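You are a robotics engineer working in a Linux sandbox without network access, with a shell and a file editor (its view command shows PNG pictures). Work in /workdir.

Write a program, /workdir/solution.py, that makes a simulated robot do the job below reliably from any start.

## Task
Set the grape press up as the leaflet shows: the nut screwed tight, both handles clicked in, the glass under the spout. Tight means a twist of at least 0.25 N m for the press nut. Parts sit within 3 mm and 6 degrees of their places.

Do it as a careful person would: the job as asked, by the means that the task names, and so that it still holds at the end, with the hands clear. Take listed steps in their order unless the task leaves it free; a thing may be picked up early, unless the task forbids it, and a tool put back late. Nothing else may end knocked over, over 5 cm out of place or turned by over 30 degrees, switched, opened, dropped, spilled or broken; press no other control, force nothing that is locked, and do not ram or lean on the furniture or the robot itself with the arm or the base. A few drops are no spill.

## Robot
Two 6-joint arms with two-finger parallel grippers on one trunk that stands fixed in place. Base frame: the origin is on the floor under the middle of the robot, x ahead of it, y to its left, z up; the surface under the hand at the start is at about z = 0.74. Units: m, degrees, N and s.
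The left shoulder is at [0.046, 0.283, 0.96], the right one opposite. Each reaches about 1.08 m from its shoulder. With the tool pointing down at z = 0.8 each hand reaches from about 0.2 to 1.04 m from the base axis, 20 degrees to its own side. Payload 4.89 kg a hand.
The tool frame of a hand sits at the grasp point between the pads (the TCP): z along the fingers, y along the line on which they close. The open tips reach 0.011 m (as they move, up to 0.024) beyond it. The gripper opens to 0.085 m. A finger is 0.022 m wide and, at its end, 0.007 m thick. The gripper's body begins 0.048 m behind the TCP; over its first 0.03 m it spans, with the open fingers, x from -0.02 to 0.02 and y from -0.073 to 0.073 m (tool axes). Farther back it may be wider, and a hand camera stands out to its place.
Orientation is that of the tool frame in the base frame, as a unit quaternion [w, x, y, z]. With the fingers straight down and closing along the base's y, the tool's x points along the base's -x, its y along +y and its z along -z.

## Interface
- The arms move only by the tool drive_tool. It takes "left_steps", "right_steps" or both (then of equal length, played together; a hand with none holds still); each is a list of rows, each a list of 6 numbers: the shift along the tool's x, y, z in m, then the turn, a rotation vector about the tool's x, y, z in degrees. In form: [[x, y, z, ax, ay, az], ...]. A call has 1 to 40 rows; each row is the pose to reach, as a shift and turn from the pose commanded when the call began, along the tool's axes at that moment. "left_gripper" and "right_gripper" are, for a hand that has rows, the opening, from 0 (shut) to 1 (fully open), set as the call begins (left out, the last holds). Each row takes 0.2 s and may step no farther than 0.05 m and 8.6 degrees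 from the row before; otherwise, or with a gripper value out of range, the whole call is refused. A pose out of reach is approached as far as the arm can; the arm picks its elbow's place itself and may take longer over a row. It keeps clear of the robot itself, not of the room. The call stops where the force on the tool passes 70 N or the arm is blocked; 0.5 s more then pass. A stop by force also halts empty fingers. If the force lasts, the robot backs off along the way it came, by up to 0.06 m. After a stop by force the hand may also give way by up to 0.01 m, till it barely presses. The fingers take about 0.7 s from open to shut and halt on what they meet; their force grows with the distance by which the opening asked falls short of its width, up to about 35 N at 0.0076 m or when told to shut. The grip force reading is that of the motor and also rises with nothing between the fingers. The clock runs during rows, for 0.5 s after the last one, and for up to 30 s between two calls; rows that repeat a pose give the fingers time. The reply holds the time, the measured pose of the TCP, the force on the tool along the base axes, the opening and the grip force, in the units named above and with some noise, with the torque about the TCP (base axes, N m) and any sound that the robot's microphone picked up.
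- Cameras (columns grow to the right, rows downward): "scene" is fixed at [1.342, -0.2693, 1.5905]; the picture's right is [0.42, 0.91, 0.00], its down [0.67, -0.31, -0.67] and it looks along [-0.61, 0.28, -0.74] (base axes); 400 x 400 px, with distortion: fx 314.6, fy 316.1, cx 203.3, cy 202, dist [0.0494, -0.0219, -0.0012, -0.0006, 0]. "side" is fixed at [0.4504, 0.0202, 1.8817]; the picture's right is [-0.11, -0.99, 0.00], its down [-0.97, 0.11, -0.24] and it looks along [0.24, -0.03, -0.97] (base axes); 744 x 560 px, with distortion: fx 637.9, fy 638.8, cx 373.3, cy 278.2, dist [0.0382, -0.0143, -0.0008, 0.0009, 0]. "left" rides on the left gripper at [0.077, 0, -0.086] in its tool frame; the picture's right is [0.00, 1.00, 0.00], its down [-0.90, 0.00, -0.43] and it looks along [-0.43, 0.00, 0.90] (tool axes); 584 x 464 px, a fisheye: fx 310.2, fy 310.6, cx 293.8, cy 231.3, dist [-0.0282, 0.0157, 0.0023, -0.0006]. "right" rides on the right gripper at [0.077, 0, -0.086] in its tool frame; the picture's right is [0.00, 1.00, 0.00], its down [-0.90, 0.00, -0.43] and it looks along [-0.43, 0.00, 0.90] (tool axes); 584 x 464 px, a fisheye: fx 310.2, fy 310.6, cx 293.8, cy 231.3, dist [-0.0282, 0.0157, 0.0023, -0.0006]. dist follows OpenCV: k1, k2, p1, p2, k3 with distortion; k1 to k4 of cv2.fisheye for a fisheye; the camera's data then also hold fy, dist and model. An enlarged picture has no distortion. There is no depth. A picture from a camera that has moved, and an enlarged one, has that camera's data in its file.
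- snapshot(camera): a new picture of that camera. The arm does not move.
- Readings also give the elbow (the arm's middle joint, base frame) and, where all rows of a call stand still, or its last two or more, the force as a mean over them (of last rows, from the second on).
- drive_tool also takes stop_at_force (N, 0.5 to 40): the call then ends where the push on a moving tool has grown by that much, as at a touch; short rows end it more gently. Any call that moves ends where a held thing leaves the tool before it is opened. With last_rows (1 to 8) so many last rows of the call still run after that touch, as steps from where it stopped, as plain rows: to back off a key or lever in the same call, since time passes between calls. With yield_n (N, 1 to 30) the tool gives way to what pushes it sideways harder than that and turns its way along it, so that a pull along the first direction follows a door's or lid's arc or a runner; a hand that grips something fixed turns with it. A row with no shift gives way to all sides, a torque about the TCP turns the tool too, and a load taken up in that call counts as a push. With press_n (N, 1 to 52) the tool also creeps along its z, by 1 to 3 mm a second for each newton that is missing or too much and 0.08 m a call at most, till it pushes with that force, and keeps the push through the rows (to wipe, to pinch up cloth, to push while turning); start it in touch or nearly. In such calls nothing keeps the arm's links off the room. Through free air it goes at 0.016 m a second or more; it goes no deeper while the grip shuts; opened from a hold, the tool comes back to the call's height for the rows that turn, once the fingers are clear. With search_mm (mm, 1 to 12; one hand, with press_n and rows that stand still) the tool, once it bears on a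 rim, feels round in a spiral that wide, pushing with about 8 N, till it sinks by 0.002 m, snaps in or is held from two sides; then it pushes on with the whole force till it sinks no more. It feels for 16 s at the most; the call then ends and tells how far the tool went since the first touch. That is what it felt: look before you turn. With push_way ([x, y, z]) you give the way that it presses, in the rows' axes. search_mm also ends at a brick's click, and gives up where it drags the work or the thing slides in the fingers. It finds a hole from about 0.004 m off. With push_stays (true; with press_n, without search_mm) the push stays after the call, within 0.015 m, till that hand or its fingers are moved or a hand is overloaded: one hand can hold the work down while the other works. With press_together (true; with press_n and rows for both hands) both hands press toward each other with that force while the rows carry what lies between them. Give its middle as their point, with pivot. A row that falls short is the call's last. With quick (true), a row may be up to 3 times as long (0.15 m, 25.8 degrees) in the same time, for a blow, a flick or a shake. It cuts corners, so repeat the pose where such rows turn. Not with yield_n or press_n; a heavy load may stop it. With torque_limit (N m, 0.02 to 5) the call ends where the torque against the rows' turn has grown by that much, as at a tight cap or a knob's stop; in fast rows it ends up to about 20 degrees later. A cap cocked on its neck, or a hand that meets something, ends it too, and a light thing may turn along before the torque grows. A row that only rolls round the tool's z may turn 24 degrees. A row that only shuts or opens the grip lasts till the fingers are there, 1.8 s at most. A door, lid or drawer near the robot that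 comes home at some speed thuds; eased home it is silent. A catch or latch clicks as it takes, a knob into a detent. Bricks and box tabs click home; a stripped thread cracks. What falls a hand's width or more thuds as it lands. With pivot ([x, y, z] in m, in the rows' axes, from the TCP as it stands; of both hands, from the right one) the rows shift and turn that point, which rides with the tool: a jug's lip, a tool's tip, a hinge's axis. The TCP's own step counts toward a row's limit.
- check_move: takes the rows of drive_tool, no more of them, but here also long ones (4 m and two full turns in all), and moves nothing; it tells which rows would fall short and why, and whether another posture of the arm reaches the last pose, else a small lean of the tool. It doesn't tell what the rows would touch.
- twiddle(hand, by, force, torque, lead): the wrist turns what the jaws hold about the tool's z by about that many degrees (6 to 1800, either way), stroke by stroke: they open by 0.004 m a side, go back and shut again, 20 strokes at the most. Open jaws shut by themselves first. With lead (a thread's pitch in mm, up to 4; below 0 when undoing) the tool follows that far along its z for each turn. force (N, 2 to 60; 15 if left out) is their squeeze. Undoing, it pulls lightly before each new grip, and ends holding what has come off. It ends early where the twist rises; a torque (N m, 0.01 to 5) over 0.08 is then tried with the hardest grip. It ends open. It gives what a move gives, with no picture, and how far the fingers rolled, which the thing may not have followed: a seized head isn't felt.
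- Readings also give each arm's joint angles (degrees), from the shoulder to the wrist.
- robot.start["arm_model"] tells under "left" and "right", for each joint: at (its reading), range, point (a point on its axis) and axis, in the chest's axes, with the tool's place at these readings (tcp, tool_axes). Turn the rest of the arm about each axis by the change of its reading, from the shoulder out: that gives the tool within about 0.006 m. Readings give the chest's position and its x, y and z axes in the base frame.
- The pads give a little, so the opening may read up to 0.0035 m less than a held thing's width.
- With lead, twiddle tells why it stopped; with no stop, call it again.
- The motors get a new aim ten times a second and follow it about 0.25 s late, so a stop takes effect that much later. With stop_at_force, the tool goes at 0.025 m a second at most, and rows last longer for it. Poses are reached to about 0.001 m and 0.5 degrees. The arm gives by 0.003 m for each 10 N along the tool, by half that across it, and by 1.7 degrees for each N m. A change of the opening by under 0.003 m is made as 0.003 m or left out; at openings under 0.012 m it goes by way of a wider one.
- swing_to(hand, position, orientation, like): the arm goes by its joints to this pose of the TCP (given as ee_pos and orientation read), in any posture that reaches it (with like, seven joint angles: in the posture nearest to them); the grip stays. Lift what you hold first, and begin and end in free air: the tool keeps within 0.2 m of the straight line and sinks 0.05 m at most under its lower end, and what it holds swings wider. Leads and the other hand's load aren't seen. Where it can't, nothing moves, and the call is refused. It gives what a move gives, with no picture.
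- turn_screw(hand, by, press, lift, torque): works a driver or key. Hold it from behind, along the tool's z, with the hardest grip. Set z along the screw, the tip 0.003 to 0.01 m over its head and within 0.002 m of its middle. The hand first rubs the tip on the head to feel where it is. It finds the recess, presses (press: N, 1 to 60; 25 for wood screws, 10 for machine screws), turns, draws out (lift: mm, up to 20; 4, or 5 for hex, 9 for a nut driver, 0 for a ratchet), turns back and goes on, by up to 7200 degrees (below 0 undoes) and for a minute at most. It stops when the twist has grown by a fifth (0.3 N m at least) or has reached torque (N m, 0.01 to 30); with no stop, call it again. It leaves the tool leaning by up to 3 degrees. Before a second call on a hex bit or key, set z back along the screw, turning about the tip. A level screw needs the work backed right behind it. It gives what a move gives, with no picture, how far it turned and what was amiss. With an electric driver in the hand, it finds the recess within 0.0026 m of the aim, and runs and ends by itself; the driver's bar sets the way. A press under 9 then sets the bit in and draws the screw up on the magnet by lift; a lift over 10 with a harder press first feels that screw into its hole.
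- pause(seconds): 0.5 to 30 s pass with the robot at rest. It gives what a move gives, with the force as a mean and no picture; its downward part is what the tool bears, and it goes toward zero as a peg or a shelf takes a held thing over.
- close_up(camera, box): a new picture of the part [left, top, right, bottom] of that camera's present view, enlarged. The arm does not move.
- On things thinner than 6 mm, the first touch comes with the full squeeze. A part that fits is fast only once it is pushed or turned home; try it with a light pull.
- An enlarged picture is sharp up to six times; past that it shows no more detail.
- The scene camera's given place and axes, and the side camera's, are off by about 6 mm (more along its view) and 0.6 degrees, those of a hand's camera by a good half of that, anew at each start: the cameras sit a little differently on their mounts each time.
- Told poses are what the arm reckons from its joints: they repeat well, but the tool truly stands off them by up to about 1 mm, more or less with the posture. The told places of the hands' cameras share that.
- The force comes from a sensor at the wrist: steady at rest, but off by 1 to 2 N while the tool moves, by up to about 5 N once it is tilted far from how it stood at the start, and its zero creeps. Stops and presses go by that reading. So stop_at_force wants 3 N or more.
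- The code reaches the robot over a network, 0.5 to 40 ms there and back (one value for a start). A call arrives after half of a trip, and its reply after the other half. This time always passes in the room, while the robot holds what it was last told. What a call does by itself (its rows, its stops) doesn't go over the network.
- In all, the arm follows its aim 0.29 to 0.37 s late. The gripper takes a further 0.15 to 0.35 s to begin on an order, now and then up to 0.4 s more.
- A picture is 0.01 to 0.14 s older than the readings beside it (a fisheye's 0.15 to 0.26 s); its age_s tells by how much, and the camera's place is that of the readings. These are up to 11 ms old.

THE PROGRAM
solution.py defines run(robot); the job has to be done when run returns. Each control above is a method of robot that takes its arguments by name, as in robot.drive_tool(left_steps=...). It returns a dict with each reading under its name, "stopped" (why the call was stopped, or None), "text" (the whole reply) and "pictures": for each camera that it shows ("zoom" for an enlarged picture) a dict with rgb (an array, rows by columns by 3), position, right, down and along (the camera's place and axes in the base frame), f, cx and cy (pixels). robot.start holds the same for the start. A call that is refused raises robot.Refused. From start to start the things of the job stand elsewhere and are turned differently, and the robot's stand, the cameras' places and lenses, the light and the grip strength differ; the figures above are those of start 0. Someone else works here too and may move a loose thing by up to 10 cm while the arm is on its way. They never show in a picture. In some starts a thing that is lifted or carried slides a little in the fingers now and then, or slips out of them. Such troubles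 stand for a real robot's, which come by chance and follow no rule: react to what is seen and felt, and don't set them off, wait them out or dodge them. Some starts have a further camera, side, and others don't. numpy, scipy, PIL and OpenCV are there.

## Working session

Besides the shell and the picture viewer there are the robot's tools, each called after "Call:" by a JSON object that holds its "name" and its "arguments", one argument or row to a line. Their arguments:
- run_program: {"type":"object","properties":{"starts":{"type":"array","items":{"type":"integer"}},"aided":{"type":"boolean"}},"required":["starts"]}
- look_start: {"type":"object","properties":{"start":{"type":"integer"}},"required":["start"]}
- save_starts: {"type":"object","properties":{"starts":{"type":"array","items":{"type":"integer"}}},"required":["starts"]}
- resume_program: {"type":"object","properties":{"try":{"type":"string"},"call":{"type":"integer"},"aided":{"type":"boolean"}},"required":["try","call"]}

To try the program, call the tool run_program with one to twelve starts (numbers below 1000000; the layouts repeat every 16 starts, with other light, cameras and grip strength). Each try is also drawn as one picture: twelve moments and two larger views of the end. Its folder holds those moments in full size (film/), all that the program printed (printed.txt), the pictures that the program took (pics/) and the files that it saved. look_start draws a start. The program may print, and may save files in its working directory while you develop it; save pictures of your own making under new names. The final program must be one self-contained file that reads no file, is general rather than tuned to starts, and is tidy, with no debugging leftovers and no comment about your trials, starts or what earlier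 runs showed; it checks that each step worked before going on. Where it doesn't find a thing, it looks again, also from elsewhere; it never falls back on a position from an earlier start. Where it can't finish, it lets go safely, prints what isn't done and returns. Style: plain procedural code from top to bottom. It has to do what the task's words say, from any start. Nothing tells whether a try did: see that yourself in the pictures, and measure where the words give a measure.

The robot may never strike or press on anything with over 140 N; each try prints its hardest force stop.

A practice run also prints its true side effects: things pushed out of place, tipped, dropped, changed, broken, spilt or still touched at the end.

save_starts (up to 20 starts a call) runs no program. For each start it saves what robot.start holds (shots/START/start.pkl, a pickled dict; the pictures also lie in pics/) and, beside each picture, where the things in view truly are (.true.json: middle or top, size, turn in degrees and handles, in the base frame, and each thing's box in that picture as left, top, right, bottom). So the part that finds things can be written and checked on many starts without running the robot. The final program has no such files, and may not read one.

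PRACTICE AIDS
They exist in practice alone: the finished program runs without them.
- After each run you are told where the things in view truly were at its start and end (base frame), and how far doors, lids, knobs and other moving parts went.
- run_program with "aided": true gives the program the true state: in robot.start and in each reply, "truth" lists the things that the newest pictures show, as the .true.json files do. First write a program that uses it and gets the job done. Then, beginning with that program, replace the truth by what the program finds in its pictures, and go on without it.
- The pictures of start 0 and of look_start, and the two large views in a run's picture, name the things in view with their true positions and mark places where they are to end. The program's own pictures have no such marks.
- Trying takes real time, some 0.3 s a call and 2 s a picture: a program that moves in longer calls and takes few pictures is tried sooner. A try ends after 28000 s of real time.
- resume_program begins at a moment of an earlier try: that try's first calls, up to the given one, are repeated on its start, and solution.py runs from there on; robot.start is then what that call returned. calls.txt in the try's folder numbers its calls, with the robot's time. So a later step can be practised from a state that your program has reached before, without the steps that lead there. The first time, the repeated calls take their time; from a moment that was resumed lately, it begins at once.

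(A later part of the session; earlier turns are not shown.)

```bash
cd /workdir && cat src/50_arm* src/60_find*
```

```text
# ---------------------------------------------------------------- the arms

FULLY_OPEN = 0.085
LINK_RADIUS = 0.065


def make_arm(job, name):
    """An arm with its lengths, taken from the robot's own model of it."""
    start = job.robot.start
    model, picture = start["arm_model"][name], start["pictures"][name]
    chest = frame(start["chest position"], np.array(start["chest axes"]).T)
    base, shoulder, _, elbow, housing, knuckle, flange = apply(chest, model["point"])
    across, tcp = chest[:3, :3] @ model["axis"][1], apply(chest, model["tcp"])
    way = unit(tcp - flange)
    wrist = tcp + way * ((knuckle - tcp) @ way)
    return Record(job=job, name=name, side=np.sign(base[1]), base=base, offset=(wrist - base) @ across,
                  upper=np.linalg.norm(np.cross(elbow - shoulder, across)),
                  fore=np.linalg.norm(np.cross(housing - elbow, across)),
                  link=np.linalg.norm(wrist - knuckle), length=np.linalg.norm(tcp - wrist),
                  lens=(picture["f"], np.array([picture["cx"], picture["cy"]]), np.array(picture["rgb"].shape[1::-1])),
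                  mount=inverse(tool_pose(start, name)) @ camera_pose(picture), correction=np.eye(4),
                  aim=tool_pose(start, name), opening=FULLY_OPEN, held=None, grasp=None)


def tool_pose(reply, name):
    w, x, y, z = reply[name + "_orientation"]
    return frame(reply[name + "_ee_pos"], Rotation.from_quat([x, y, z, w]).as_matrix())


def reading(arm, what):
    return np.array(arm.job.reply[f"{arm.name}_{what}"])


def other_arm(arm):
    return next(other for other in arm.job.arms if other is not arm)


def wrist_frame(arm, place, way):
    """The wrist's place, the directions along and across the arm, and that of the wrist's middle link."""
    wrist = place - arm.length * way
    out = wrist - arm.base
    azimuth = np.arctan2(out[1], out[0]) - np.arcsin(np.clip(arm.offset / np.hypot(out[0], out[1]), -1, 1))
    ahead, across = np.array([np.cos(azimuth), np.sin(azimuth), 0]), np.array([-np.sin(azimuth), np.cos(azimuth), 0])
    return wrist, ahead, across, unit(np.cross(way, across))


def rolled(arm, place, way, roll):
    """The tool's pose for a place, a direction of the fingers and an angle of the last joint."""
    back = -turn(way * roll) @ wrist_frame(arm, place, way)[3]
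    return frame(place, np.array([back, np.cross(way, back), way]).T)


def posture(arm, pose):
    """The last joint's angle, points along the links, and how easy the pose is (below 0: out of reach)."""
    way = pose[:3, 2]
    wrist, ahead, across, link = wrist_frame(arm, pose[:3, 3], way)
    knuckle = wrist - arm.link * link
    housing = knuckle - arm.offset * across
    span = np.linalg.norm(housing - arm.base)
    line = (housing - arm.base) / span
    part = min((span ** 2 + arm.upper ** 2 - arm.fore ** 2) / (2 * span), arm.upper)
    elbow = arm.base + part * line + np.sqrt(arm.upper ** 2 - part ** 2) * np.cross(line, across)
    roll = float(np.degrees(np.arctan2(pose[:3, 1] @ link, -pose[:3, 0] @ link)))
    ease = min((arm.upper + arm.fore - 0.012 - span) / 0.06, (170 - abs(roll)) / 20,
               (65 - abs(angle_between(way, across) - 90)) / 25, (wrist[0] - 0.27) / 0.06, (span - 0.2) / 0.06, 1)
    chain = np.array([elbow, housing, knuckle, wrist, wrist + 0.06 * way])
    return Record(roll=roll, ease=ease, links=np.linspace(chain[:-1], chain[1:], 6).reshape(-1, 3))


def hand_at(arm):
    return gripper(round(arm.opening / MM))


def obstacles(arm, *ignored):
    """All that is known to stand about, with the other hand."""
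    other = other_arm(arm)
    known = [thing for thing in arm.job.things if thing.pose is not None and thing not in (arm.held, *ignored)]
    return known + [Record(model=hand_at(other), pose=other.aim)]


def room(arm, pose, skin, things, limit):
    """The free room round the arm with these points on its tool, up to limit; below 0 if it can't stand so."""
    stance = posture(arm, pose)
    if stance.ease < 0:
        return -1.0
    other = other_arm(arm)
    apart = np.linalg.norm(stance.links[:, None] - posture(other, other.aim).links, axis=2).min() - 2 * LINK_RADIUS
    limit = min(limit, apart, clearance(stance.links, things, limit + LINK_RADIUS) - LINK_RADIUS)
    return clearance(apply(pose, skin), things, limit) if limit > 0 else limit


def carried_skin(arm):
    """Points on the hand and on what it holds, in the tool's frame."""
    skin = hand_at(arm).skin[::3]
    return np.concatenate([skin, apply(arm.grasp, arm.held.model.skin[::2])]) if arm.held else skin


def straight(start, end, step=0.04, angle=7.5):
    """Poses along the straight way from start to end."""
    change = difference(end, start)
    count = int(max(np.linalg.norm(change[:3]) / step, np.degrees(np.linalg.norm(change[3:])) / angle)) + 1
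    return [nudged(start, change * (k + 1) / count) for k in range(count)]


def sweep(arm, start, end):
    """Poses along a straight line on which the last joint turns evenly, and so stays within its range."""
    first, last = posture(arm, start).roll, posture(arm, end).roll
    lean = turn_vector(swing(start[:3, 2], end[:3, 2]))
    count = 1
    while True:
        poses = [rolled(arm, start[:3, 3] + (end - start)[:3, 3] * share, turn(lean * share) @ start[:3, 2],
                        first + (last - first) * share) for share in np.linspace(0, 1, count + 1)]
        steps = np.array([difference(b, a) for a, b in zip(poses, poses[1:])])
        excess = max(np.linalg.norm(steps[:, :3], axis=1).max() / 0.04, np.linalg.norm(steps[:, 3:], axis=1).max() / 0.135)
        if excess <= 1 or count > 150:
            return poses[1:]
        count = int(count * excess) + 1


def route(arm, goal):
    """The lowest way to goal that stays in reach and clear of everything, or None."""
    things, skin = obstacles(arm), carried_skin(arm)
    ends = (arm.aim, goal)
    rooms = [max(room(arm, end, skin, things, 0.03), 0) for end in ends]

    def free(pose):
        need = min(0.025, *(0.7 * near + 0.2 * np.linalg.norm((pose - end)[:2, 3]) for near, end in zip(rooms, ends)))
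        return room(arm, pose, skin, things, need + MM) >= need

    def above(end, height, pull, upright):
        place = end[:3, 3] + pull * unit((arm.base - end[:3, 3]) * (1, 1, 0))
        place[2] = max(place[2], height)
        return rolled(arm, place, -UP if upright else end[:3, 2], posture(arm, end).roll)

    for upright, pull in product((False, True), (0, 0.05, 0.11, 0.18)):
        for height in TABLE_HEIGHT + np.array([0, 0.13, 0.19, 0.25, 0.3, 0.35, 0.41]):
            stops = [arm.aim, above(arm.aim, height, pull, upright), above(goal, height, pull, upright), goal]
            legs = [sweep(arm, a, b) for a, b in zip(stops, stops[1:]) if not np.allclose(a, b, atol=1e-4)]
            poses = [pose for leg in legs for pose in leg + leg[-1:]]
            if all(free(pose) for pose in poses[::-4]) and all(free(pose) for pose in poses):
                return poses
    return None


def drive(arm, poses, opening=None, **options):
    """Lead the tool through the poses, in as many calls as they need; returns why it stopped, or None."""
    job = arm.job
    if opening is not None:
        options[arm.name + "_gripper"] = float(np.clip(opening / FULLY_OPEN, 0, 1))
    while poses:
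        rows = []
        for pose in poses[:40]:
            step = inverse(arm.aim) @ pose
            row = np.r_[step[:3, 3], turn_vector(step[:3, :3])]
            if np.linalg.norm(row[3:]) > 170:
                break
            rows.append(row.round(6).tolist())
        job.reply = job.robot.drive_tool(**{arm.name + "_steps": rows}, **options)
        last, poses = poses[len(rows) - 1], poses[len(rows):]
        measured = tool_pose(job.reply, arm.name)
        error = difference(measured, last)
        astray = np.linalg.norm(error[:3]) > 2 * MM or np.linalg.norm(error[3:]) > 0.02
        arm.aim = measured if job.reply["stopped"] or astray or "press_n" in options else nudged(last, 0.25 * error)
        before, arm.opening = arm.opening, float(np.clip(reading(arm, "grip_width"), 0, FULLY_OPEN))
        if arm.held:
            part, arm.held.pose = arm.held, measured @ arm.grasp
            if arm.opening < 0.5 * before or "left the tool" in (job.reply["stopped"] or ""):
                arm.held = None
                lose(part)
                raise RuntimeError(f"the {part.kind.name} has slipped out of the fingers")
        if job.reply["stopped"]:
            return job.reply["stopped"]
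    return None


def glide(arm, poses, opening=None):
    """Move through free air and come to rest."""
    end = poses[-1] if poses else arm.aim
    stopped = drive(arm, poses + [end] * 2, opening)
    if stopped or np.linalg.norm((arm.aim - end)[:3, 3]) > 0.01:
        raise RuntimeError(f"the {arm.name} arm didn't get there: {stopped}")


def travel(arm, goal, opening=None):
    poses = route(arm, goal)
    if poses is None:
        raise RuntimeError(f"there is no free way for the {arm.name} arm")
    glide(arm, poses, opening)


def park(arm):
    goal = rolled(arm, np.array([0.45, 0.52 * arm.side, TABLE_HEIGHT + 0.33]), -UP, 0)
    if np.linalg.norm((goal - arm.aim)[:3, 3]) > 0.01:
        travel(arm, goal)


# ---------------------------------------------------------------- the hand cameras

def look(arm, centre=None, radius=None):
    """A view enlarged on the ball round centre; without one, on all that the fingers leave free."""
    focal, middle, size = arm.lens
    pixel, half = np.array([middle[0], 0.32 * size[1]]), 0.32 * size[1]
    if centre is not None:
        local = apply(inverse(arm.aim @ arm.mount @ arm.correction), centre)
        pixel = middle + focal * np.radians(angle_between(local, UP)) * unit(local[:2])
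        half = np.clip(focal * np.arctan(radius / np.linalg.norm(local)), 50, 170)
    pixel = np.clip(pixel, half, size - 1 - half)
    box = [int(round(edge)) for edge in np.r_[pixel - half, pixel + half]]
    view = make_view(arm.job.robot.close_up(camera=arm.name, box=box)["pictures"]["zoom"])
    view.tool = frame(reading(arm, "ee_pos"), view.camera[:3, :3] @ arm.mount[:3, :3].T)
    view.camera = view.tool @ arm.mount @ arm.correction
    view.screens = apply(view.tool, hand_at(arm).screens)
    return view


def vantage(arm, target, distance, azimuth, slant):
    """The tool's pose from which its camera sees target along azimuth, slant degrees from the vertical."""
    axes = turn((0, 0, azimuth)) @ turn((0, 180 + 12 - slant, 0))
    sight = axes @ turn((0, -12, 0)) @ UP
    return frame(target - distance * sight - axes @ arm.mount[:3, 3], axes)
# ---------------------------------------------------------------- finding things

def centre_of(thing):
    return apply(thing.pose, thing.model.middle)


def covers_of(job, thing):
    """The triangles of all that may hide some of this thing."""
    near = [other for other in job.things if other is not thing and other.pose is not None
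            and other.model not in (TABLE, BOARD)
            and np.linalg.norm(centre_of(other) - centre_of(thing)) < other.model.radius + thing.model.radius + 0.12]
    return np.concatenate([np.zeros((0, 3, 3))] + [apply(other.pose, other.model.triangles) for other in near])


def screened(job, views, thing):
    covers = covers_of(job, thing)
    return [changed(view, screens=np.concatenate([view.screens, covers])) for view in views]


def vantages(arm, thing, distance, slants, count):
    """Free poses with a good sight of the thing that differ as much as they can, the nearest first."""
    things, skin, covers = obstacles(arm), carried_skin(arm), covers_of(arm.job, thing)
    marks = apply(thing.pose, thing.model.skin[::len(thing.model.skin) // 40])
    poses = [vantage(arm, centre_of(thing), distance, azimuth, slant) for azimuth in range(-180, 180, 30) for slant in slants]
    poses = [pose for pose in poses if posture(arm, pose).ease > 0.3 and room(arm, pose, skin, things, 0.03) > 0.025]
    if not poses:
        return []
    sight = np.array([1 - hidden((pose @ arm.mount)[:3, 3], marks, covers).mean() for pose in poses])
    rolls = np.array([posture(arm, pose).roll for pose in poses])
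    apart = np.array([[angle_between((a @ arm.mount)[:3, 2], (b @ arm.mount)[:3, 2]) for b in poses] for a in poses])
    apart = np.minimum(apart, 55) - np.abs(rolls) / 30
    here = posture(arm, arm.aim).roll
    chosen = [int(np.argmax(sight - np.abs(rolls - here) / 900))]
    while len(chosen) < min(count, len(poses)):
        chosen.append(int(np.argmax(apart[chosen].min(0) * sight)))
    return [poses[k] for k in sorted(chosen, key=lambda k: rolls[k], reverse=bool(here > rolls[chosen].mean()))]


def gather(arm, poses, *focus):
    """Views from those of the poses to which there is a free way."""
    views = []
    for pose in poses:
        way = route(arm, pose)
        if way:
            glide(arm, way, None if arm.held else FULLY_OPEN)
            views.append(look(arm, *focus))
    return views


def overview(arm, targets, distance):
    """Wide views of these places from high above."""
    poses = []
    for target in targets:
        choice = [vantage(arm, np.array(target), distance, 0, slant) for slant in range(12, 50, 5)]
        poses += [pose for pose in choice if posture(arm, pose).ease > 0.2][:1]
    return gather(arm, poses)


def set_press(job, pose):
    """Note where the press is, and with it all that is mounted on it."""
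    change = pose @ inverse(job.press.pose) if job.press.pose is not None else np.eye(4)
    job.press.pose = pose
    for part in job.parts:
        if part.seat:
            part.pose = change @ part.pose


def find_press(arm):
    job = arm.job
    for x, y in ((0.66, 0.03), (0.56, 0.12), (0.76, 0.12), (0.66, -0.1)):
        views = overview(arm, [(x, y * arm.side, TABLE_HEIGHT + 0.1)], 0.42)
        volume = edge_volume(views, np.array([0.3, -0.4, TABLE_HEIGHT]), np.array([1.0, 0.4, TABLE_HEIGHT + 0.15]), 0.004)
        found = pick_out(views, volume, PRESS_KIND, [TABLE_HEIGHT], 1, [])
        if found:
            return set_press(job, found[0].pose)
    raise RuntimeError("the press isn't to be seen")


def calibrate(arm):
    """Find how the arm's camera truly sits on its mount, from views of the press."""
    job, loose = arm.job, (20, 20, 1, 0.1, 0.1, 5)
    for _ in range(4):
        find_press(arm)
        poses = vantages(arm, job.press, 0.3, (12, 32, 55), 4) + vantages(arm, job.press, 0.23, (12, 32), 3)[::-1]
        views = gather(arm, poses, centre_of(job.press), 0.125)
        pose = fit_pose(views, PRESS, job.press.pose, 0.014, loose, 500, True)
        pose = fit_pose(views, FINE_PRESS, pose, 0.002, loose, 1200, True)
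        borne = [support([view], FINE_PRESS, pose) for view in views]
        print("calibration", arm.name, np.round(borne, 2))
        if len(views) > 3 and min(borne) > 0.45:
            arm.correction = inverse(views[0].tool @ arm.mount) @ views[0].camera
            return set_press(job, pose)
    raise RuntimeError(f"the {arm.name} camera can't be calibrated")


def survey(arm, turn_by=0):
    """Wide views of the arm's side of the table."""
    middle = arm.job.press.pose[1, 3]
    places = ((0.54, 0.2), (0.69, 0.2), (0.84, 0.2), (0.84, 0.36), (0.69, 0.36), (0.54, 0.36))
    return overview(arm, [(x, middle + arm.side * y, TABLE_HEIGHT) for x, y in places], 0.39)


def search_box(views):
    """The corners of the space above the table that these views show."""
    corners = np.concatenate([on_level(view, [(0, 0), (0, 1), (1, 0), (1, 1)] * np.array(view.rgb.shape[1::-1]), TABLE_HEIGHT)
                              for view in views])
    return (np.r_[np.maximum(corners.min(0)[:2], (0.3, -0.7)), TABLE_HEIGHT],
            np.r_[np.minimum(corners.max(0)[:2], (1.1, 0.7)), TABLE_HEIGHT + 0.07])


def busy_patterns(job):
    """The triangles of the basket and the print, whose many edges would mislead a search."""
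    tops = {PRESS_KIND: PRESS_TOP, LEAFLET_KIND: LEAFLET_TOP}
    return [apply(thing.pose, tops[thing.kind].triangles) for thing in job.things if thing.kind in tops]


def find_large(job, views, kind):
    """Find the leaflet or the boards anew."""
    job.things = [thing for thing in job.things if thing.kind is not kind]
    volume = edge_volume(views, *search_box(views), 0.003, busy_patterns(job))
    job.things += pick_out(views, volume, kind, [TABLE_HEIGHT], kind.count, [job.press])


def find_parts(job, views):
    """Find those parts, and their holders, whose places aren't known."""
    volume = edge_volume(views, *search_box(views), 0.002, busy_patterns(job), 0.16)
    small = [thing for thing in job.parts + job.fixtures if thing.pose is not None]
    for thing in small:
        erase(volume, thing)
    for kind in SEARCH_ORDER:
        missing = [thing for thing in job.parts + job.fixtures if thing.kind is kind and thing.pose is None]
        floors = [TABLE_HEIGHT + BOARD_HEIGHT] + [TABLE_HEIGHT] * bool(kind.grips)
        known = [thing for thing in job.things if thing.pose is not None and thing.model is not TABLE]
        for thing, found in zip(missing, pick_out(views, volume, kind, floors, len(missing), known) if missing else ()):
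            thing.pose = found.pose
            erase(volume, thing)
            print("found", kind.name, show(thing.pose), round(found.support, 2))
            if kind is HOLDER_KIND and job.grate.pose is None:
                job.grate.pose = thing.pose


def examine(arm, thing, count=2):
    """Look at a thing closely from several sides; returns the views if it is there."""
    job = arm.job
    for distance in (0.2, 0.26, 0.33):
        poses = vantages(arm, thing, distance, (15, 30, 45), count)
        if len(poses) == count:
            break
    views = screened(job, gather(arm, poses, centre_of(thing), thing.model.radius + 0.02), thing)
    found = best_fit(views, thing.kind, thing.pose, 0.005)
    borne = [support([view], thing.model, found.pose) for view in views]
    print("examined", thing.kind.name, show(found.pose), np.round(borne, 2))
    if not views or found.support < thing.kind.least or min(borne) < 0.7 * thing.kind.least:
        return []
    thing.pose = found.pose
    return views


def arm_for(job, place):
    """The arm on whose side of the press this place lies; the other one is sent out of its way."""
    arm = job.arms[0 if place[1] > job.press.pose[1, 3] else 1]
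    park(other_arm(arm))
    return arm


def search_round(job, place):
    arm = arm_for(job, place)
    targets = [(place[0] + x, place[1] + y, TABLE_HEIGHT) for x, y in ((-0.06, -0.07), (0.06, -0.07), (0.06, 0.07), (-0.06, 0.07))]
    find_parts(job, overview(arm, targets, 0.36))


def search_table(job):
    views = []
    for arm in job.arms:
        park(other_arm(arm))
        views += survey(arm)
    find_parts(job, views)


def locate(job, kind):
    """A loose part of this kind, the arm that is to take it, and close views of it."""
    for _ in range(6):
        loose = [part for part in job.parts if part.kind is kind and not part.seat]
        known = [part for part in loose if part.pose is not None]
        lost = [part for part in loose if part.pose is None and part.last_seen is not None]
        if lost:
            place, lost[0].last_seen = lost[0].last_seen, None
            search_round(job, place)
        elif known:
            part = min(known, key=lambda part: np.linalg.norm((part.pose - job.press.pose)[:2, 3]))
            arm = arm_for(job, centre_of(part))
            views = examine(arm, part)
            if views:
                return part, arm, views
            lose(part)
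        else:
            search_table(job)
    raise RuntimeError(f"no loose {kind.name} is to be seen")


def lose(part):
    part.last_seen, part.pose, part.seat = centre_of(part), None, None
```

```bash
cd /workdir && cat src/70_hold* src/80_steps* x_dev.py build.py ed.py
```

```text
# ---------------------------------------------------------------- taking and placing parts

SPARE = 0.012
LIFT = 0.05


def raised(pose, height):
    return shift(z=height) @ pose


def merit(arm, poses, opening, things):
    """How well the hand fits at these poses: by its least room, its ease and its roll. None if it doesn't."""
    stances = [posture(arm, pose) for pose in poses]
    ease, free = min(stance.ease for stance in stances), 0.006
    skin = gripper(round(min(opening, FULLY_OPEN) / MM)).skin
    for pose in poses if ease > 0.05 else ():
        free = room(arm, pose, skin, things, free)
        if free < 0.0008:
            return None
    return -0.004 / free + 2 * min(ease, 0.6) - abs(stances[0].roll) / 300 if ease > 0.05 else None


def best_way(arm, pose, kind, grip, opening, offsets, things):
    """The merit and the pose of the best of the like ways in which a part at this pose can be held so."""
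    ways = []
    for alike in kind.alike:
        tool = pose @ alike @ grip.pose
        if tool[2, 2] < 0.1:
            poses = [tool, tool @ shift(z=-0.02), tool @ shift(z=-0.045)] + [shift(*offset) @ tool for offset in offsets]
            ways.append((merit(arm, poses, opening, things), pose @ alike))
    return max((way for way in ways if way[0] is not None), key=lambda way: way[0], default=(None, None))


def plan_grip(arm, part, seat):
    """The best grip with which this arm can both take the part and set it in its seat, or None."""
    job, plans = arm.job, []
    things = obstacles(arm, part)
    offsets = [job.press.pose[:3, :3] @ offset for offset in seat.way]
    for grip in sorted(part.kind.grips, key=lambda grip: grip.cost):
        if plans and max(plan.merit for plan in plans) > 0.5 - grip.cost:
            break
        placing, goal = best_way(arm, job.press.pose @ seat.pose, part.kind, grip, grip.width + 0.008, offsets, things)
        if placing is not None:
            taking, start = best_way(arm, part.pose, part.kind, grip, grip.width + SPARE, [LIFT * UP], things)
            if taking is not None:
                plans.append(Record(grip=grip, merit=(placing + taking) / 2 - grip.cost, turn=inverse(part.pose) @ start,
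                                    goal=inverse(job.press.pose) @ goal))
    return max(plans, key=lambda plan: plan.merit, default=None)


def feel(arm, goal, force, step=0.002):
    """Move straight toward goal until something is touched; returns whether it was."""
    return drive(arm, straight(arm.aim, goal, step, 3) + [goal], stop_at_force=force) is not None


def let_go(arm, opening):
    """Open the fingers and draw them back."""
    arm.held = None
    drive(arm, [arm.aim] * 3, opening)
    drive(arm, straight(arm.aim, arm.aim @ shift(z=-0.045), 0.015))


def take(arm, part, plan, views):
    """Close the fingers on the part and lift it."""
    job, grip = arm.job, plan.grip
    part.pose = part.pose @ plan.turn
    travel(arm, part.pose @ grip.pose @ shift(z=-0.045), grip.width + SPARE)
    last = screened(job, [look(arm, centre_of(part), part.model.radius + 0.01)], part)
    pose = fit_pose(views + last + last, part.model, part.pose, 0.002)
    borne = support(last, part.model, pose, slack=2.5)
    print("before taking", show(pose), round(borne, 2))
    if borne < 0.85 * part.kind.least:
        lose(part)
        raise RuntimeError(f"the {part.kind.name} has moved")
    part.pose = pose
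    goal = pose @ grip.pose
    glide(arm, straight(arm.aim, goal @ shift(z=-0.03), 0.01))
    if feel(arm, goal, 5, 0.004) and np.linalg.norm((arm.aim - goal)[:3, 3]) > 0.003:
        let_go(arm, grip.width + SPARE)
        raise RuntimeError(f"something is in the fingers' way at the {part.kind.name}")
    drive(arm, [arm.aim] * 4, 0)
    print("grip", arm.opening, reading(arm, "gripper_force"), reading(arm, "wrist_force"))
    if not -0.005 < arm.opening - grip.width < 0.003:
        let_go(arm, grip.width + SPARE)
        raise RuntimeError(f"the fingers missed the {part.kind.name}")
    arm.held, arm.grasp, part.seat = part, inverse(grip.pose), None
    glide(arm, straight(arm.aim, raised(arm.aim, LIFT), 0.01))


def check_hold(arm):
    """See whether the held part has slid in the fingers."""
    part = arm.held
    view = look(arm, centre_of(part), part.model.radius + 0.01)
    own = [changed(view, camera=arm.mount @ arm.correction, screens=hand_at(arm).screens)]
    grasp = fit_pose(own, part.model, arm.grasp, 0.001, (0.1, 0.3, 0.1, 0.3, 0.5, 1))
    slid = fit_pose(own, part.model, arm.grasp, 0.004, (4, 0.5, 4, 0.5, 8, 1.5))
    borne, other = support(own, part.model, grasp, slack=2.5), support(own, part.model, slid, slack=2.5)
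    print("in hand", (difference(grasp, arm.grasp) * [1000, 1000, 1000, 57, 57, 57]).round(1), round(borne, 2), (difference(slid, arm.grasp) * [1000, 1000, 1000, 57, 57, 57]).round(1), round(other, 2))
    arm.grasp = slid if other > borne + 0.12 else grasp
    part.pose = view.tool @ arm.grasp


def check_press(arm):
    """See where the press stands, with the camera as it is now."""
    job = arm.job
    views = screened(job, [look(arm, centre_of(job.press), 0.11)], job.press)
    pose = fit_pose(views, FINE_PRESS, job.press.pose, 0.003, (3, 3, 0.7, 0.15, 0.15, 1.5), 1200)
    borne = support(views, FINE_PRESS, pose, slack=2)
    print("press", (difference(pose, job.press.pose) * [1000, 1000, 1000, 57, 57, 57]).round(1), round(borne, 2))
    set_press(job, pose)


def seat_tool(arm, goal, offset=(0, 0, 0)):
    """The tool's pose with the held part at goal, shifted by offset; both in the press's frame."""
    return arm.job.press.pose @ shift(*offset) @ goal @ inverse(arm.grasp)


def bring(arm, seat, goal):
    """Carry the held part along the seat's way in, looking at it and the press at both ends of that way."""
    travel(arm, seat_tool(arm, goal, seat.way[0]))
    for offsets in (seat.way[1:], seat.way[-1:]):
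        check_hold(arm)
        check_press(arm)
        stops = [arm.aim] + [seat_tool(arm, goal, offset) for offset in offsets]
        glide(arm, [pose for a, b in zip(stops, stops[1:]) for pose in straight(a, b, 0.012) + [b]])


def height_over(arm, goal):
    return (inverse(arm.job.press.pose) @ arm.held.pose)[2, 3] - goal[2, 3]


def settle(arm, goal, slack):
    """Lower the held part into its seat; where it lands on a rim, feel for the way in."""
    for _ in range(3):
        gap = height_over(arm, goal)
        feel(arm, raised(arm.aim, -gap - slack), 4, 0.001)
        print("touch", round(height_over(arm, goal) * 1000, 1), reading(arm, "wrist_force"))
        if height_over(arm, goal) < slack:
            return
        down = (-UP @ arm.aim[:3, :3]).tolist()
        drive(arm, [arm.aim] * 2, press_n=8, search_mm=3, push_way=down)
        print("search", round(height_over(arm, goal) * 1000, 1))
        if height_over(arm, goal) < slack:
            return
    raise RuntimeError(f"the {arm.held.kind.name} doesn't go in")
# ---------------------------------------------------------------- the steps

def make_seat(kind, place, yaw, way, fit, slack=3):
    """Where a part belongs and the offsets by which it gets there, in the press's frame (mm)."""
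    return Record(kind=kind, pose=frame(np.array(place) * MM, turn((0, 0, yaw))), way=np.array(way) * MM, fit=fit,
                  slack=slack * MM)


def lay(arm, seat, goal):
    settle(arm, goal, seat.slack)


def twist(arm, angle, step, **options):
    """Turn the tool clockwise about the spindle; returns by how much it did, and why it stopped."""
    start, axis = arm.aim, arm.job.press.pose
    count = int(abs(angle) / step) + 1
    poses = [axis @ spin(z=-angle * (k + 1) / count) @ inverse(axis) @ start for k in range(count)]
    stopped = drive(arm, poses + poses[-1:], **options)
    return (heading(start[:3, 1]) - heading(arm.aim[:3, 1]) - angle + 180) % 360 - 180 + angle, stopped


def on_spindle(job, pose):
    """The upright pose on the spindle with this pose's height and heading."""
    return frame((*job.press.pose[:2, 3], pose[2, 3]), turn((0, 0, heading(pose[:3, 0]))))


def screw(arm, seat, goal):
    nut, job, grip = arm.held, arm.job, NUT_KIND.grips[0]
    settle(arm, goal, seat.slack)
    for k in range(14):
        nut.pose = on_spindle(job, nut.pose)
        arm.held = None
        drive(arm, [arm.aim] * 2, grip.width + 0.01)
        tools = [nut.pose @ alike @ grip.pose for alike in NUT_KIND.alike]
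        tool = min(tools, key=lambda tool: abs(posture(arm, tool).roll + 75))
        clear = raised(arm.aim, 0.024)
        glide(arm, straight(arm.aim, clear, 0.012) + [clear] + sweep(arm, clear, raised(tool, 0.024)) + [raised(tool, 0.024)])
        feel(arm, tool, 6, 0.004)
        zero = reading(arm, "torque")[2]
        drive(arm, [arm.aim] * 4, 0)
        arm.held, arm.grasp = nut, inverse(arm.aim) @ nut.pose
        print("regrip", arm.opening, posture(arm, arm.aim).roll, reading(arm, "wrist_force"), reading(arm, "torque"))
        for part in range(3):
            z = arm.aim[2, 3]
            turned, stopped = twist(arm, 60, 6, press_n=4, torque_limit=0.3)
            print("stroke", round(turned), round((arm.aim[2, 3] - z) * 1000, 1), round((nut.pose[2, 3] - TABLE_HEIGHT) * 1000, 1), reading(arm, "torque"), reading(arm, "wrist_force"), round(posture(arm, arm.aim).roll))
            if stopped:
                for _ in range(4):
                    if reading(arm, "torque")[2] - zero > 0.45:
                        break
                    turned, stopped = twist(arm, 10, 1, torque_limit=0.2)
                    print("fine", round(turned, 1), reading(arm, "torque"), reading(arm, "wrist_force"))
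                return


def click(arm, seat, goal):
    settle(arm, goal, seat.slack)
    down = (-UP @ arm.aim[:3, :3]).tolist()
    for force in (12, 22, 32):
        drive(arm, [arm.aim] * 6, press_n=force, push_way=down)
        print("push", force, round(height_over(arm, goal) * 1000, 1), reading(arm, "wrist_force"), reading(arm, "torque"))
        if "click" in arm.job.reply["text"]:
            break
    print(feel(arm, raised(arm.aim, 0.003), 5, 0.001), reading(arm, "wrist_force"), round(height_over(arm, goal) * 1000, 1))


def slide(arm, seat, goal):
    feel(arm, seat_tool(arm, goal, seat.way[-1] * (1, 1, 0) - 0.002 * UP), 3, 0.001)
    print("down", show(inverse(arm.job.press.pose) @ arm.held.pose))
    glide(arm, [raised(arm.aim, 0.0007)])
    feel(arm, shift(*(arm.job.press.pose[:3, :3] @ (-seat.way[-1][0] - 0.003, 0, 0))) @ arm.aim, 3, 0.001)
    print("slid", show(inverse(arm.job.press.pose) @ arm.held.pose), reading(arm, "wrist_force"))


def mounted(job, kind):
    return [inverse(job.press.pose) @ part.pose for part in job.parts if part.kind is kind and part.seat]


def mount(job, seat):
    part, arm, views = locate(job, seat.kind)
    plan = plan_grip(arm, part, seat)
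    if plan is None:
        raise RuntimeError(f"there is no way to hold the {part.kind.name}")
    print("plan", round(plan.merit, 2), round(plan.grip.cost, 2), plan.grip.pose[:3].round(3).tolist())
    take(arm, part, plan, views)
    bring(arm, seat, plan.goal)
    seat.fit(arm, seat, plan.goal)
    let_go(arm, plan.grip.width + 0.008)
    part.seat = seat
    examine(arm, part)
    print("MOUNTED", part.kind.name, show(inverse(job.press.pose) @ part.pose))


def fill(job, seat):
    for _ in range(4):
        try:
            return mount(job, seat)
        except RuntimeError as setback:
            print("SETBACK", setback)
            if any(arm.held for arm in job.arms):
                raise
    raise RuntimeError(f"the {seat.kind.name} isn't in place")


def make_job(robot):
    job = Record(robot=robot, reply=robot.start, press=Record(kind=PRESS_KIND, model=PRESS, pose=None))
    job.parts = [Record(kind=kind, model=kind.model, pose=None, seat=None, last_seen=None) for kind in PART_KINDS for _ in range(kind.count)]
    job.fixtures = [Record(kind=kind, model=kind.model, pose=None) for kind in (STAND_KIND, STAND_KIND, HOLDER_KIND)]
    job.things = [Record(kind=None, model=TABLE, pose=shift(z=TABLE_HEIGHT)), job.press, *job.parts, *job.fixtures]
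    job.grate = job.parts[-1]
    job.arms = [make_arm(job, name) for name in ("left", "right")]
    return job


def get_bearings(job):
    for arm in job.arms:
        park(arm)
    find_press(job.arms[0])
    surveys = []
    for arm in job.arms:
        surveys.append(survey(arm))
        park(arm)
    find_large(job, surveys[0] + surveys[1], LEAFLET_KIND)
    for arm, views in zip(job.arms, surveys):
        calibrate(arm)
        park(arm)
        for view in views:
            view.camera = view.camera @ arm.correction
    for kind in (LEAFLET_KIND, BOARD_KIND):
        find_large(job, surveys[0] + surveys[1], kind)
    find_parts(job, surveys[0] + surveys[1])


def assemble(job):
    if job.grate.pose is not None:
        fill(job, make_seat(GRATE_KIND, (92.5, 0, 78.3), 0, [(10, 0, 60), (0, 0, 23)], lay))
    for side in BOTH:
        fill(job, make_seat(HALF_KIND, (0, 0, 130), 90 - 90 * side, [(0, 14 * side, 110), (0, 14 * side, 30), (0, 0, 22)], lay, 6))
    _, y, z = np.mean(mounted(job, HALF_KIND), 0)[:3, 3] / MM
    for side in BOTH:
        fill(job, make_seat(BLOCK_KIND, (26.75 * side, y, z + 32), 90, [(0, 0, 80), (0, 0, 12)], lay))
    x = np.mean(mounted(job, BLOCK_KIND), 0)[0, 3] / MM
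    for side in BOTH:
        fill(job, make_seat(BLOCK_KIND, (x, 26.75 * side, z + 44.5), 0, [(0, 0, 68), (0, 0, 12)], lay))
    fill(job, make_seat(PLATE_KIND, (0, 0, z + 53.5), 0, [(0, 0, 70), (0, 0, 48)], lay))
    freeze(job, "plate")
    fill(job, make_seat(NUT_KIND, (0, 0, 213), 0, [(0, 0, 40), (0, 0, 18)], screw, 4))
    freeze(job, "nut")
    nut = mounted(job, NUT_KIND)[0]
    for side in BOTH:
        fill(job, make_seat(HANDLE_KIND, apply(nut, (0.048 * side, 0, 0.036)) / MM, 0, [(0, 0, 45), (0, 0, 19)], click, 9))
    fill(job, make_seat(GLASS_KIND, (133, 0, 14), 0, [(20, 0, 40), (12, 0, 4)], slide))
    for arm in job.arms:
        park(arm)
import pickle, base64, zlib, time, traceback
np.set_printoptions(suppress=True, linewidth=200)
def show(pose): return '%s yaw %.1f tilt %.1f' % (np.round(pose[:3, 3] * 1000, 1), heading(pose[:3, 0]), angle_between(pose[:3, 2], UP))
ALL_KINDS = {k.name: k for k in (PRESS_KIND, LEAFLET_KIND, BOARD_KIND) + SEARCH_ORDER}
DEV = Record(calls=0, pics=[], states={}, truth={})

say = print
LOG = open('log.txt', 'w')
def print(*a): say(*a, file=LOG, flush=True)

class Proxy:
    def __init__(self, robot):
        self.real = robot; self.start = robot.start; self.Refused = robot.Refused
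    def __getattr__(self, name):
        def call(**k):
            r = getattr(self.real, name)(**k); DEV.calls += 1
            if name == 'close_up':
                for t in r.get('truth') or (): DEV.truth[t['name'], round(t['centre'][0], 2), round(t['centre'][1], 2)] = t
                DEV.last_truth = r.get('truth')
            elif r.get('stopped') or [l for l in r['text'].split('\n') if not l.startswith(('left_', 'right_', 'chest', 'time', 'truth', 'stopped')) and 'joints allow' not in l]:
                print('   [%d %s: %s | %s]' % (DEV.calls, name, (r.get('stopped') or '').split('; the commanded')[0], [l for l in r['text'].split('\n') if not l.startswith(('left_', 'right_', 'chest', 'time', 'truth', 'stopped')) and 'joints allow' not in l]))
            return r
        return call

plain_look = look
def look(arm, *a):
    v = plain_look(arm, *a); job = arm.job
    DEV.pics.append(dict(call=DEV.calls, jpg=cv2.imencode('.png', v.rgb)[1], camera=v.camera, f=v.f, centre=v.centre, tool=v.tool, hand=arm.name, mount=arm.mount,
                         opening=arm.opening, truth=DEV.last_truth, held=arm.held.kind.name if arm.held else None, grasp=arm.grasp,
                         things=[(t.kind.name, t.pose) for t in job.things if t.kind and t.pose is not None]))
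    note = ''
    if arm.held and DEV.last_truth:
        pose = v.tool @ arm.grasp; c = apply(pose, arm.held.model.middle)
        t = min(DEV.last_truth, key=lambda t: np.linalg.norm(c - t['centre']))
        note = 'TRUE held off (tool axes) %s tilt %s (thought %.0f)' % (((t['centre'] - c) @ v.tool[:3, :3] * 1000).round(1), t['tilt'], angle_between(pose[:3, 2], UP))
    print('   (pic %d call %d t=%.0f)' % (len(DEV.pics) - 1, DEV.calls, job.reply['time']), note)
    return v

def freeze(job, label):
    idx = {t: i for i, t in enumerate(job.parts)}
    seat = lambda s: s and {**vars(s), 'kind': s.kind.name, 'fit': s.fit.__name__}
    st = dict(calls=DEV.calls, press=job.press.pose, parts=[{**vars(p), 'kind': None, 'model': None, 'seat': seat(p.seat)} for p in job.parts], fixtures=[t.pose for t in job.fixtures],
              large=[(t.kind.name, t.pose) for t in job.things if t.kind in (LEAFLET_KIND, BOARD_KIND)],
              arms=[{**vars(a), 'job': None, 'held': idx.get(a.held)} for a in job.arms],
              more={k: v for k, v in vars(job).items() if isinstance(v, (int, float, str, np.ndarray))})
    DEV.states[label] = st; print('== STATE', label, 'call', DEV.calls, 't', job.reply['time'])
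    pickle.dump(DEV.states, open('states.pkl', 'wb'))

def thaw(robot, st):
    global make_arm
    keep = make_arm; make_arm = lambda job, name: Record(name=name)
    job = make_job(robot); make_arm = keep
    DEV.calls = st['calls']; job.press.pose = st['press']; vars(job).update(st['more'])
    for p, d in zip(job.parts, st['parts']):
        s = d['seat']; vars(p).update({**d, 'kind': p.kind, 'model': p.model, 'seat': s and Record(**{**s, 'kind': ALL_KINDS[s['kind']], 'fit': globals()[s['fit']]})})
    for t, pose in zip(job.fixtures, st['fixtures']): t.pose = pose
    job.things += [Record(kind=ALL_KINDS[n], model=ALL_KINDS[n].model, pose=p) for n, p in st['large']]
    for a, d in zip(job.arms, st['arms']):
        vars(a).update({**d, 'job': job, 'held': None if d['held'] is None else job.parts[d['held']]})
    return job

def run(robot):
    robot = Proxy(robot)
    try:
        job = thaw(robot, pickle.loads(zlib.decompress(base64.b64decode(STATE)))) if STATE else make_job(robot)
        script(job)
    except Exception:
        print(traceback.format_exc()); say(traceback.format_exc()[-120:]); freeze(job, 'crash')
    finally:
        pickle.dump(DEV.pics, open('pics.pkl', 'wb'))
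"""build.py [tail files] [run_dir:label]"""
import sys,glob,pickle,zlib,base64
s=''.join(open(f).read().rstrip('\n')+'\n\n\n' for f in sorted(glob.glob('/workdir/src/*.py')))
state=None
for f in sys.argv[1:]:
    if ':' in f:
        d,l=f.split(':');st=pickle.load(open(f'/workdir/runs/{d}/states.pkl','rb'))[l];print('resume at call',st['calls'])
        state=base64.b64encode(zlib.compress(pickle.dumps(st))).decode()
    else: s+=open(f).read().rstrip('\n')+'\n\n\n'
if len(sys.argv)>1: s+='STATE = %r\n'%state
open('/workdir/solution.py','w').write(s.rstrip('\n')+'\n')
def sub(path, a, b, n=1):
    s=open(path).read(); assert s.count(a)>=1, (path,a); open(path,'w').write(s.replace(a,b) if n==0 else s.replace(a,b,n))
def cut(path, start, end, new):
    """replace from start up to (not including) end; end None = to the end of the file"""
    s=open(path).read(); i=s.index(start); j=len(s) if end is None else s.index(end,i+1); open(path,'w').write(s[:i]+new+s[j:])
```

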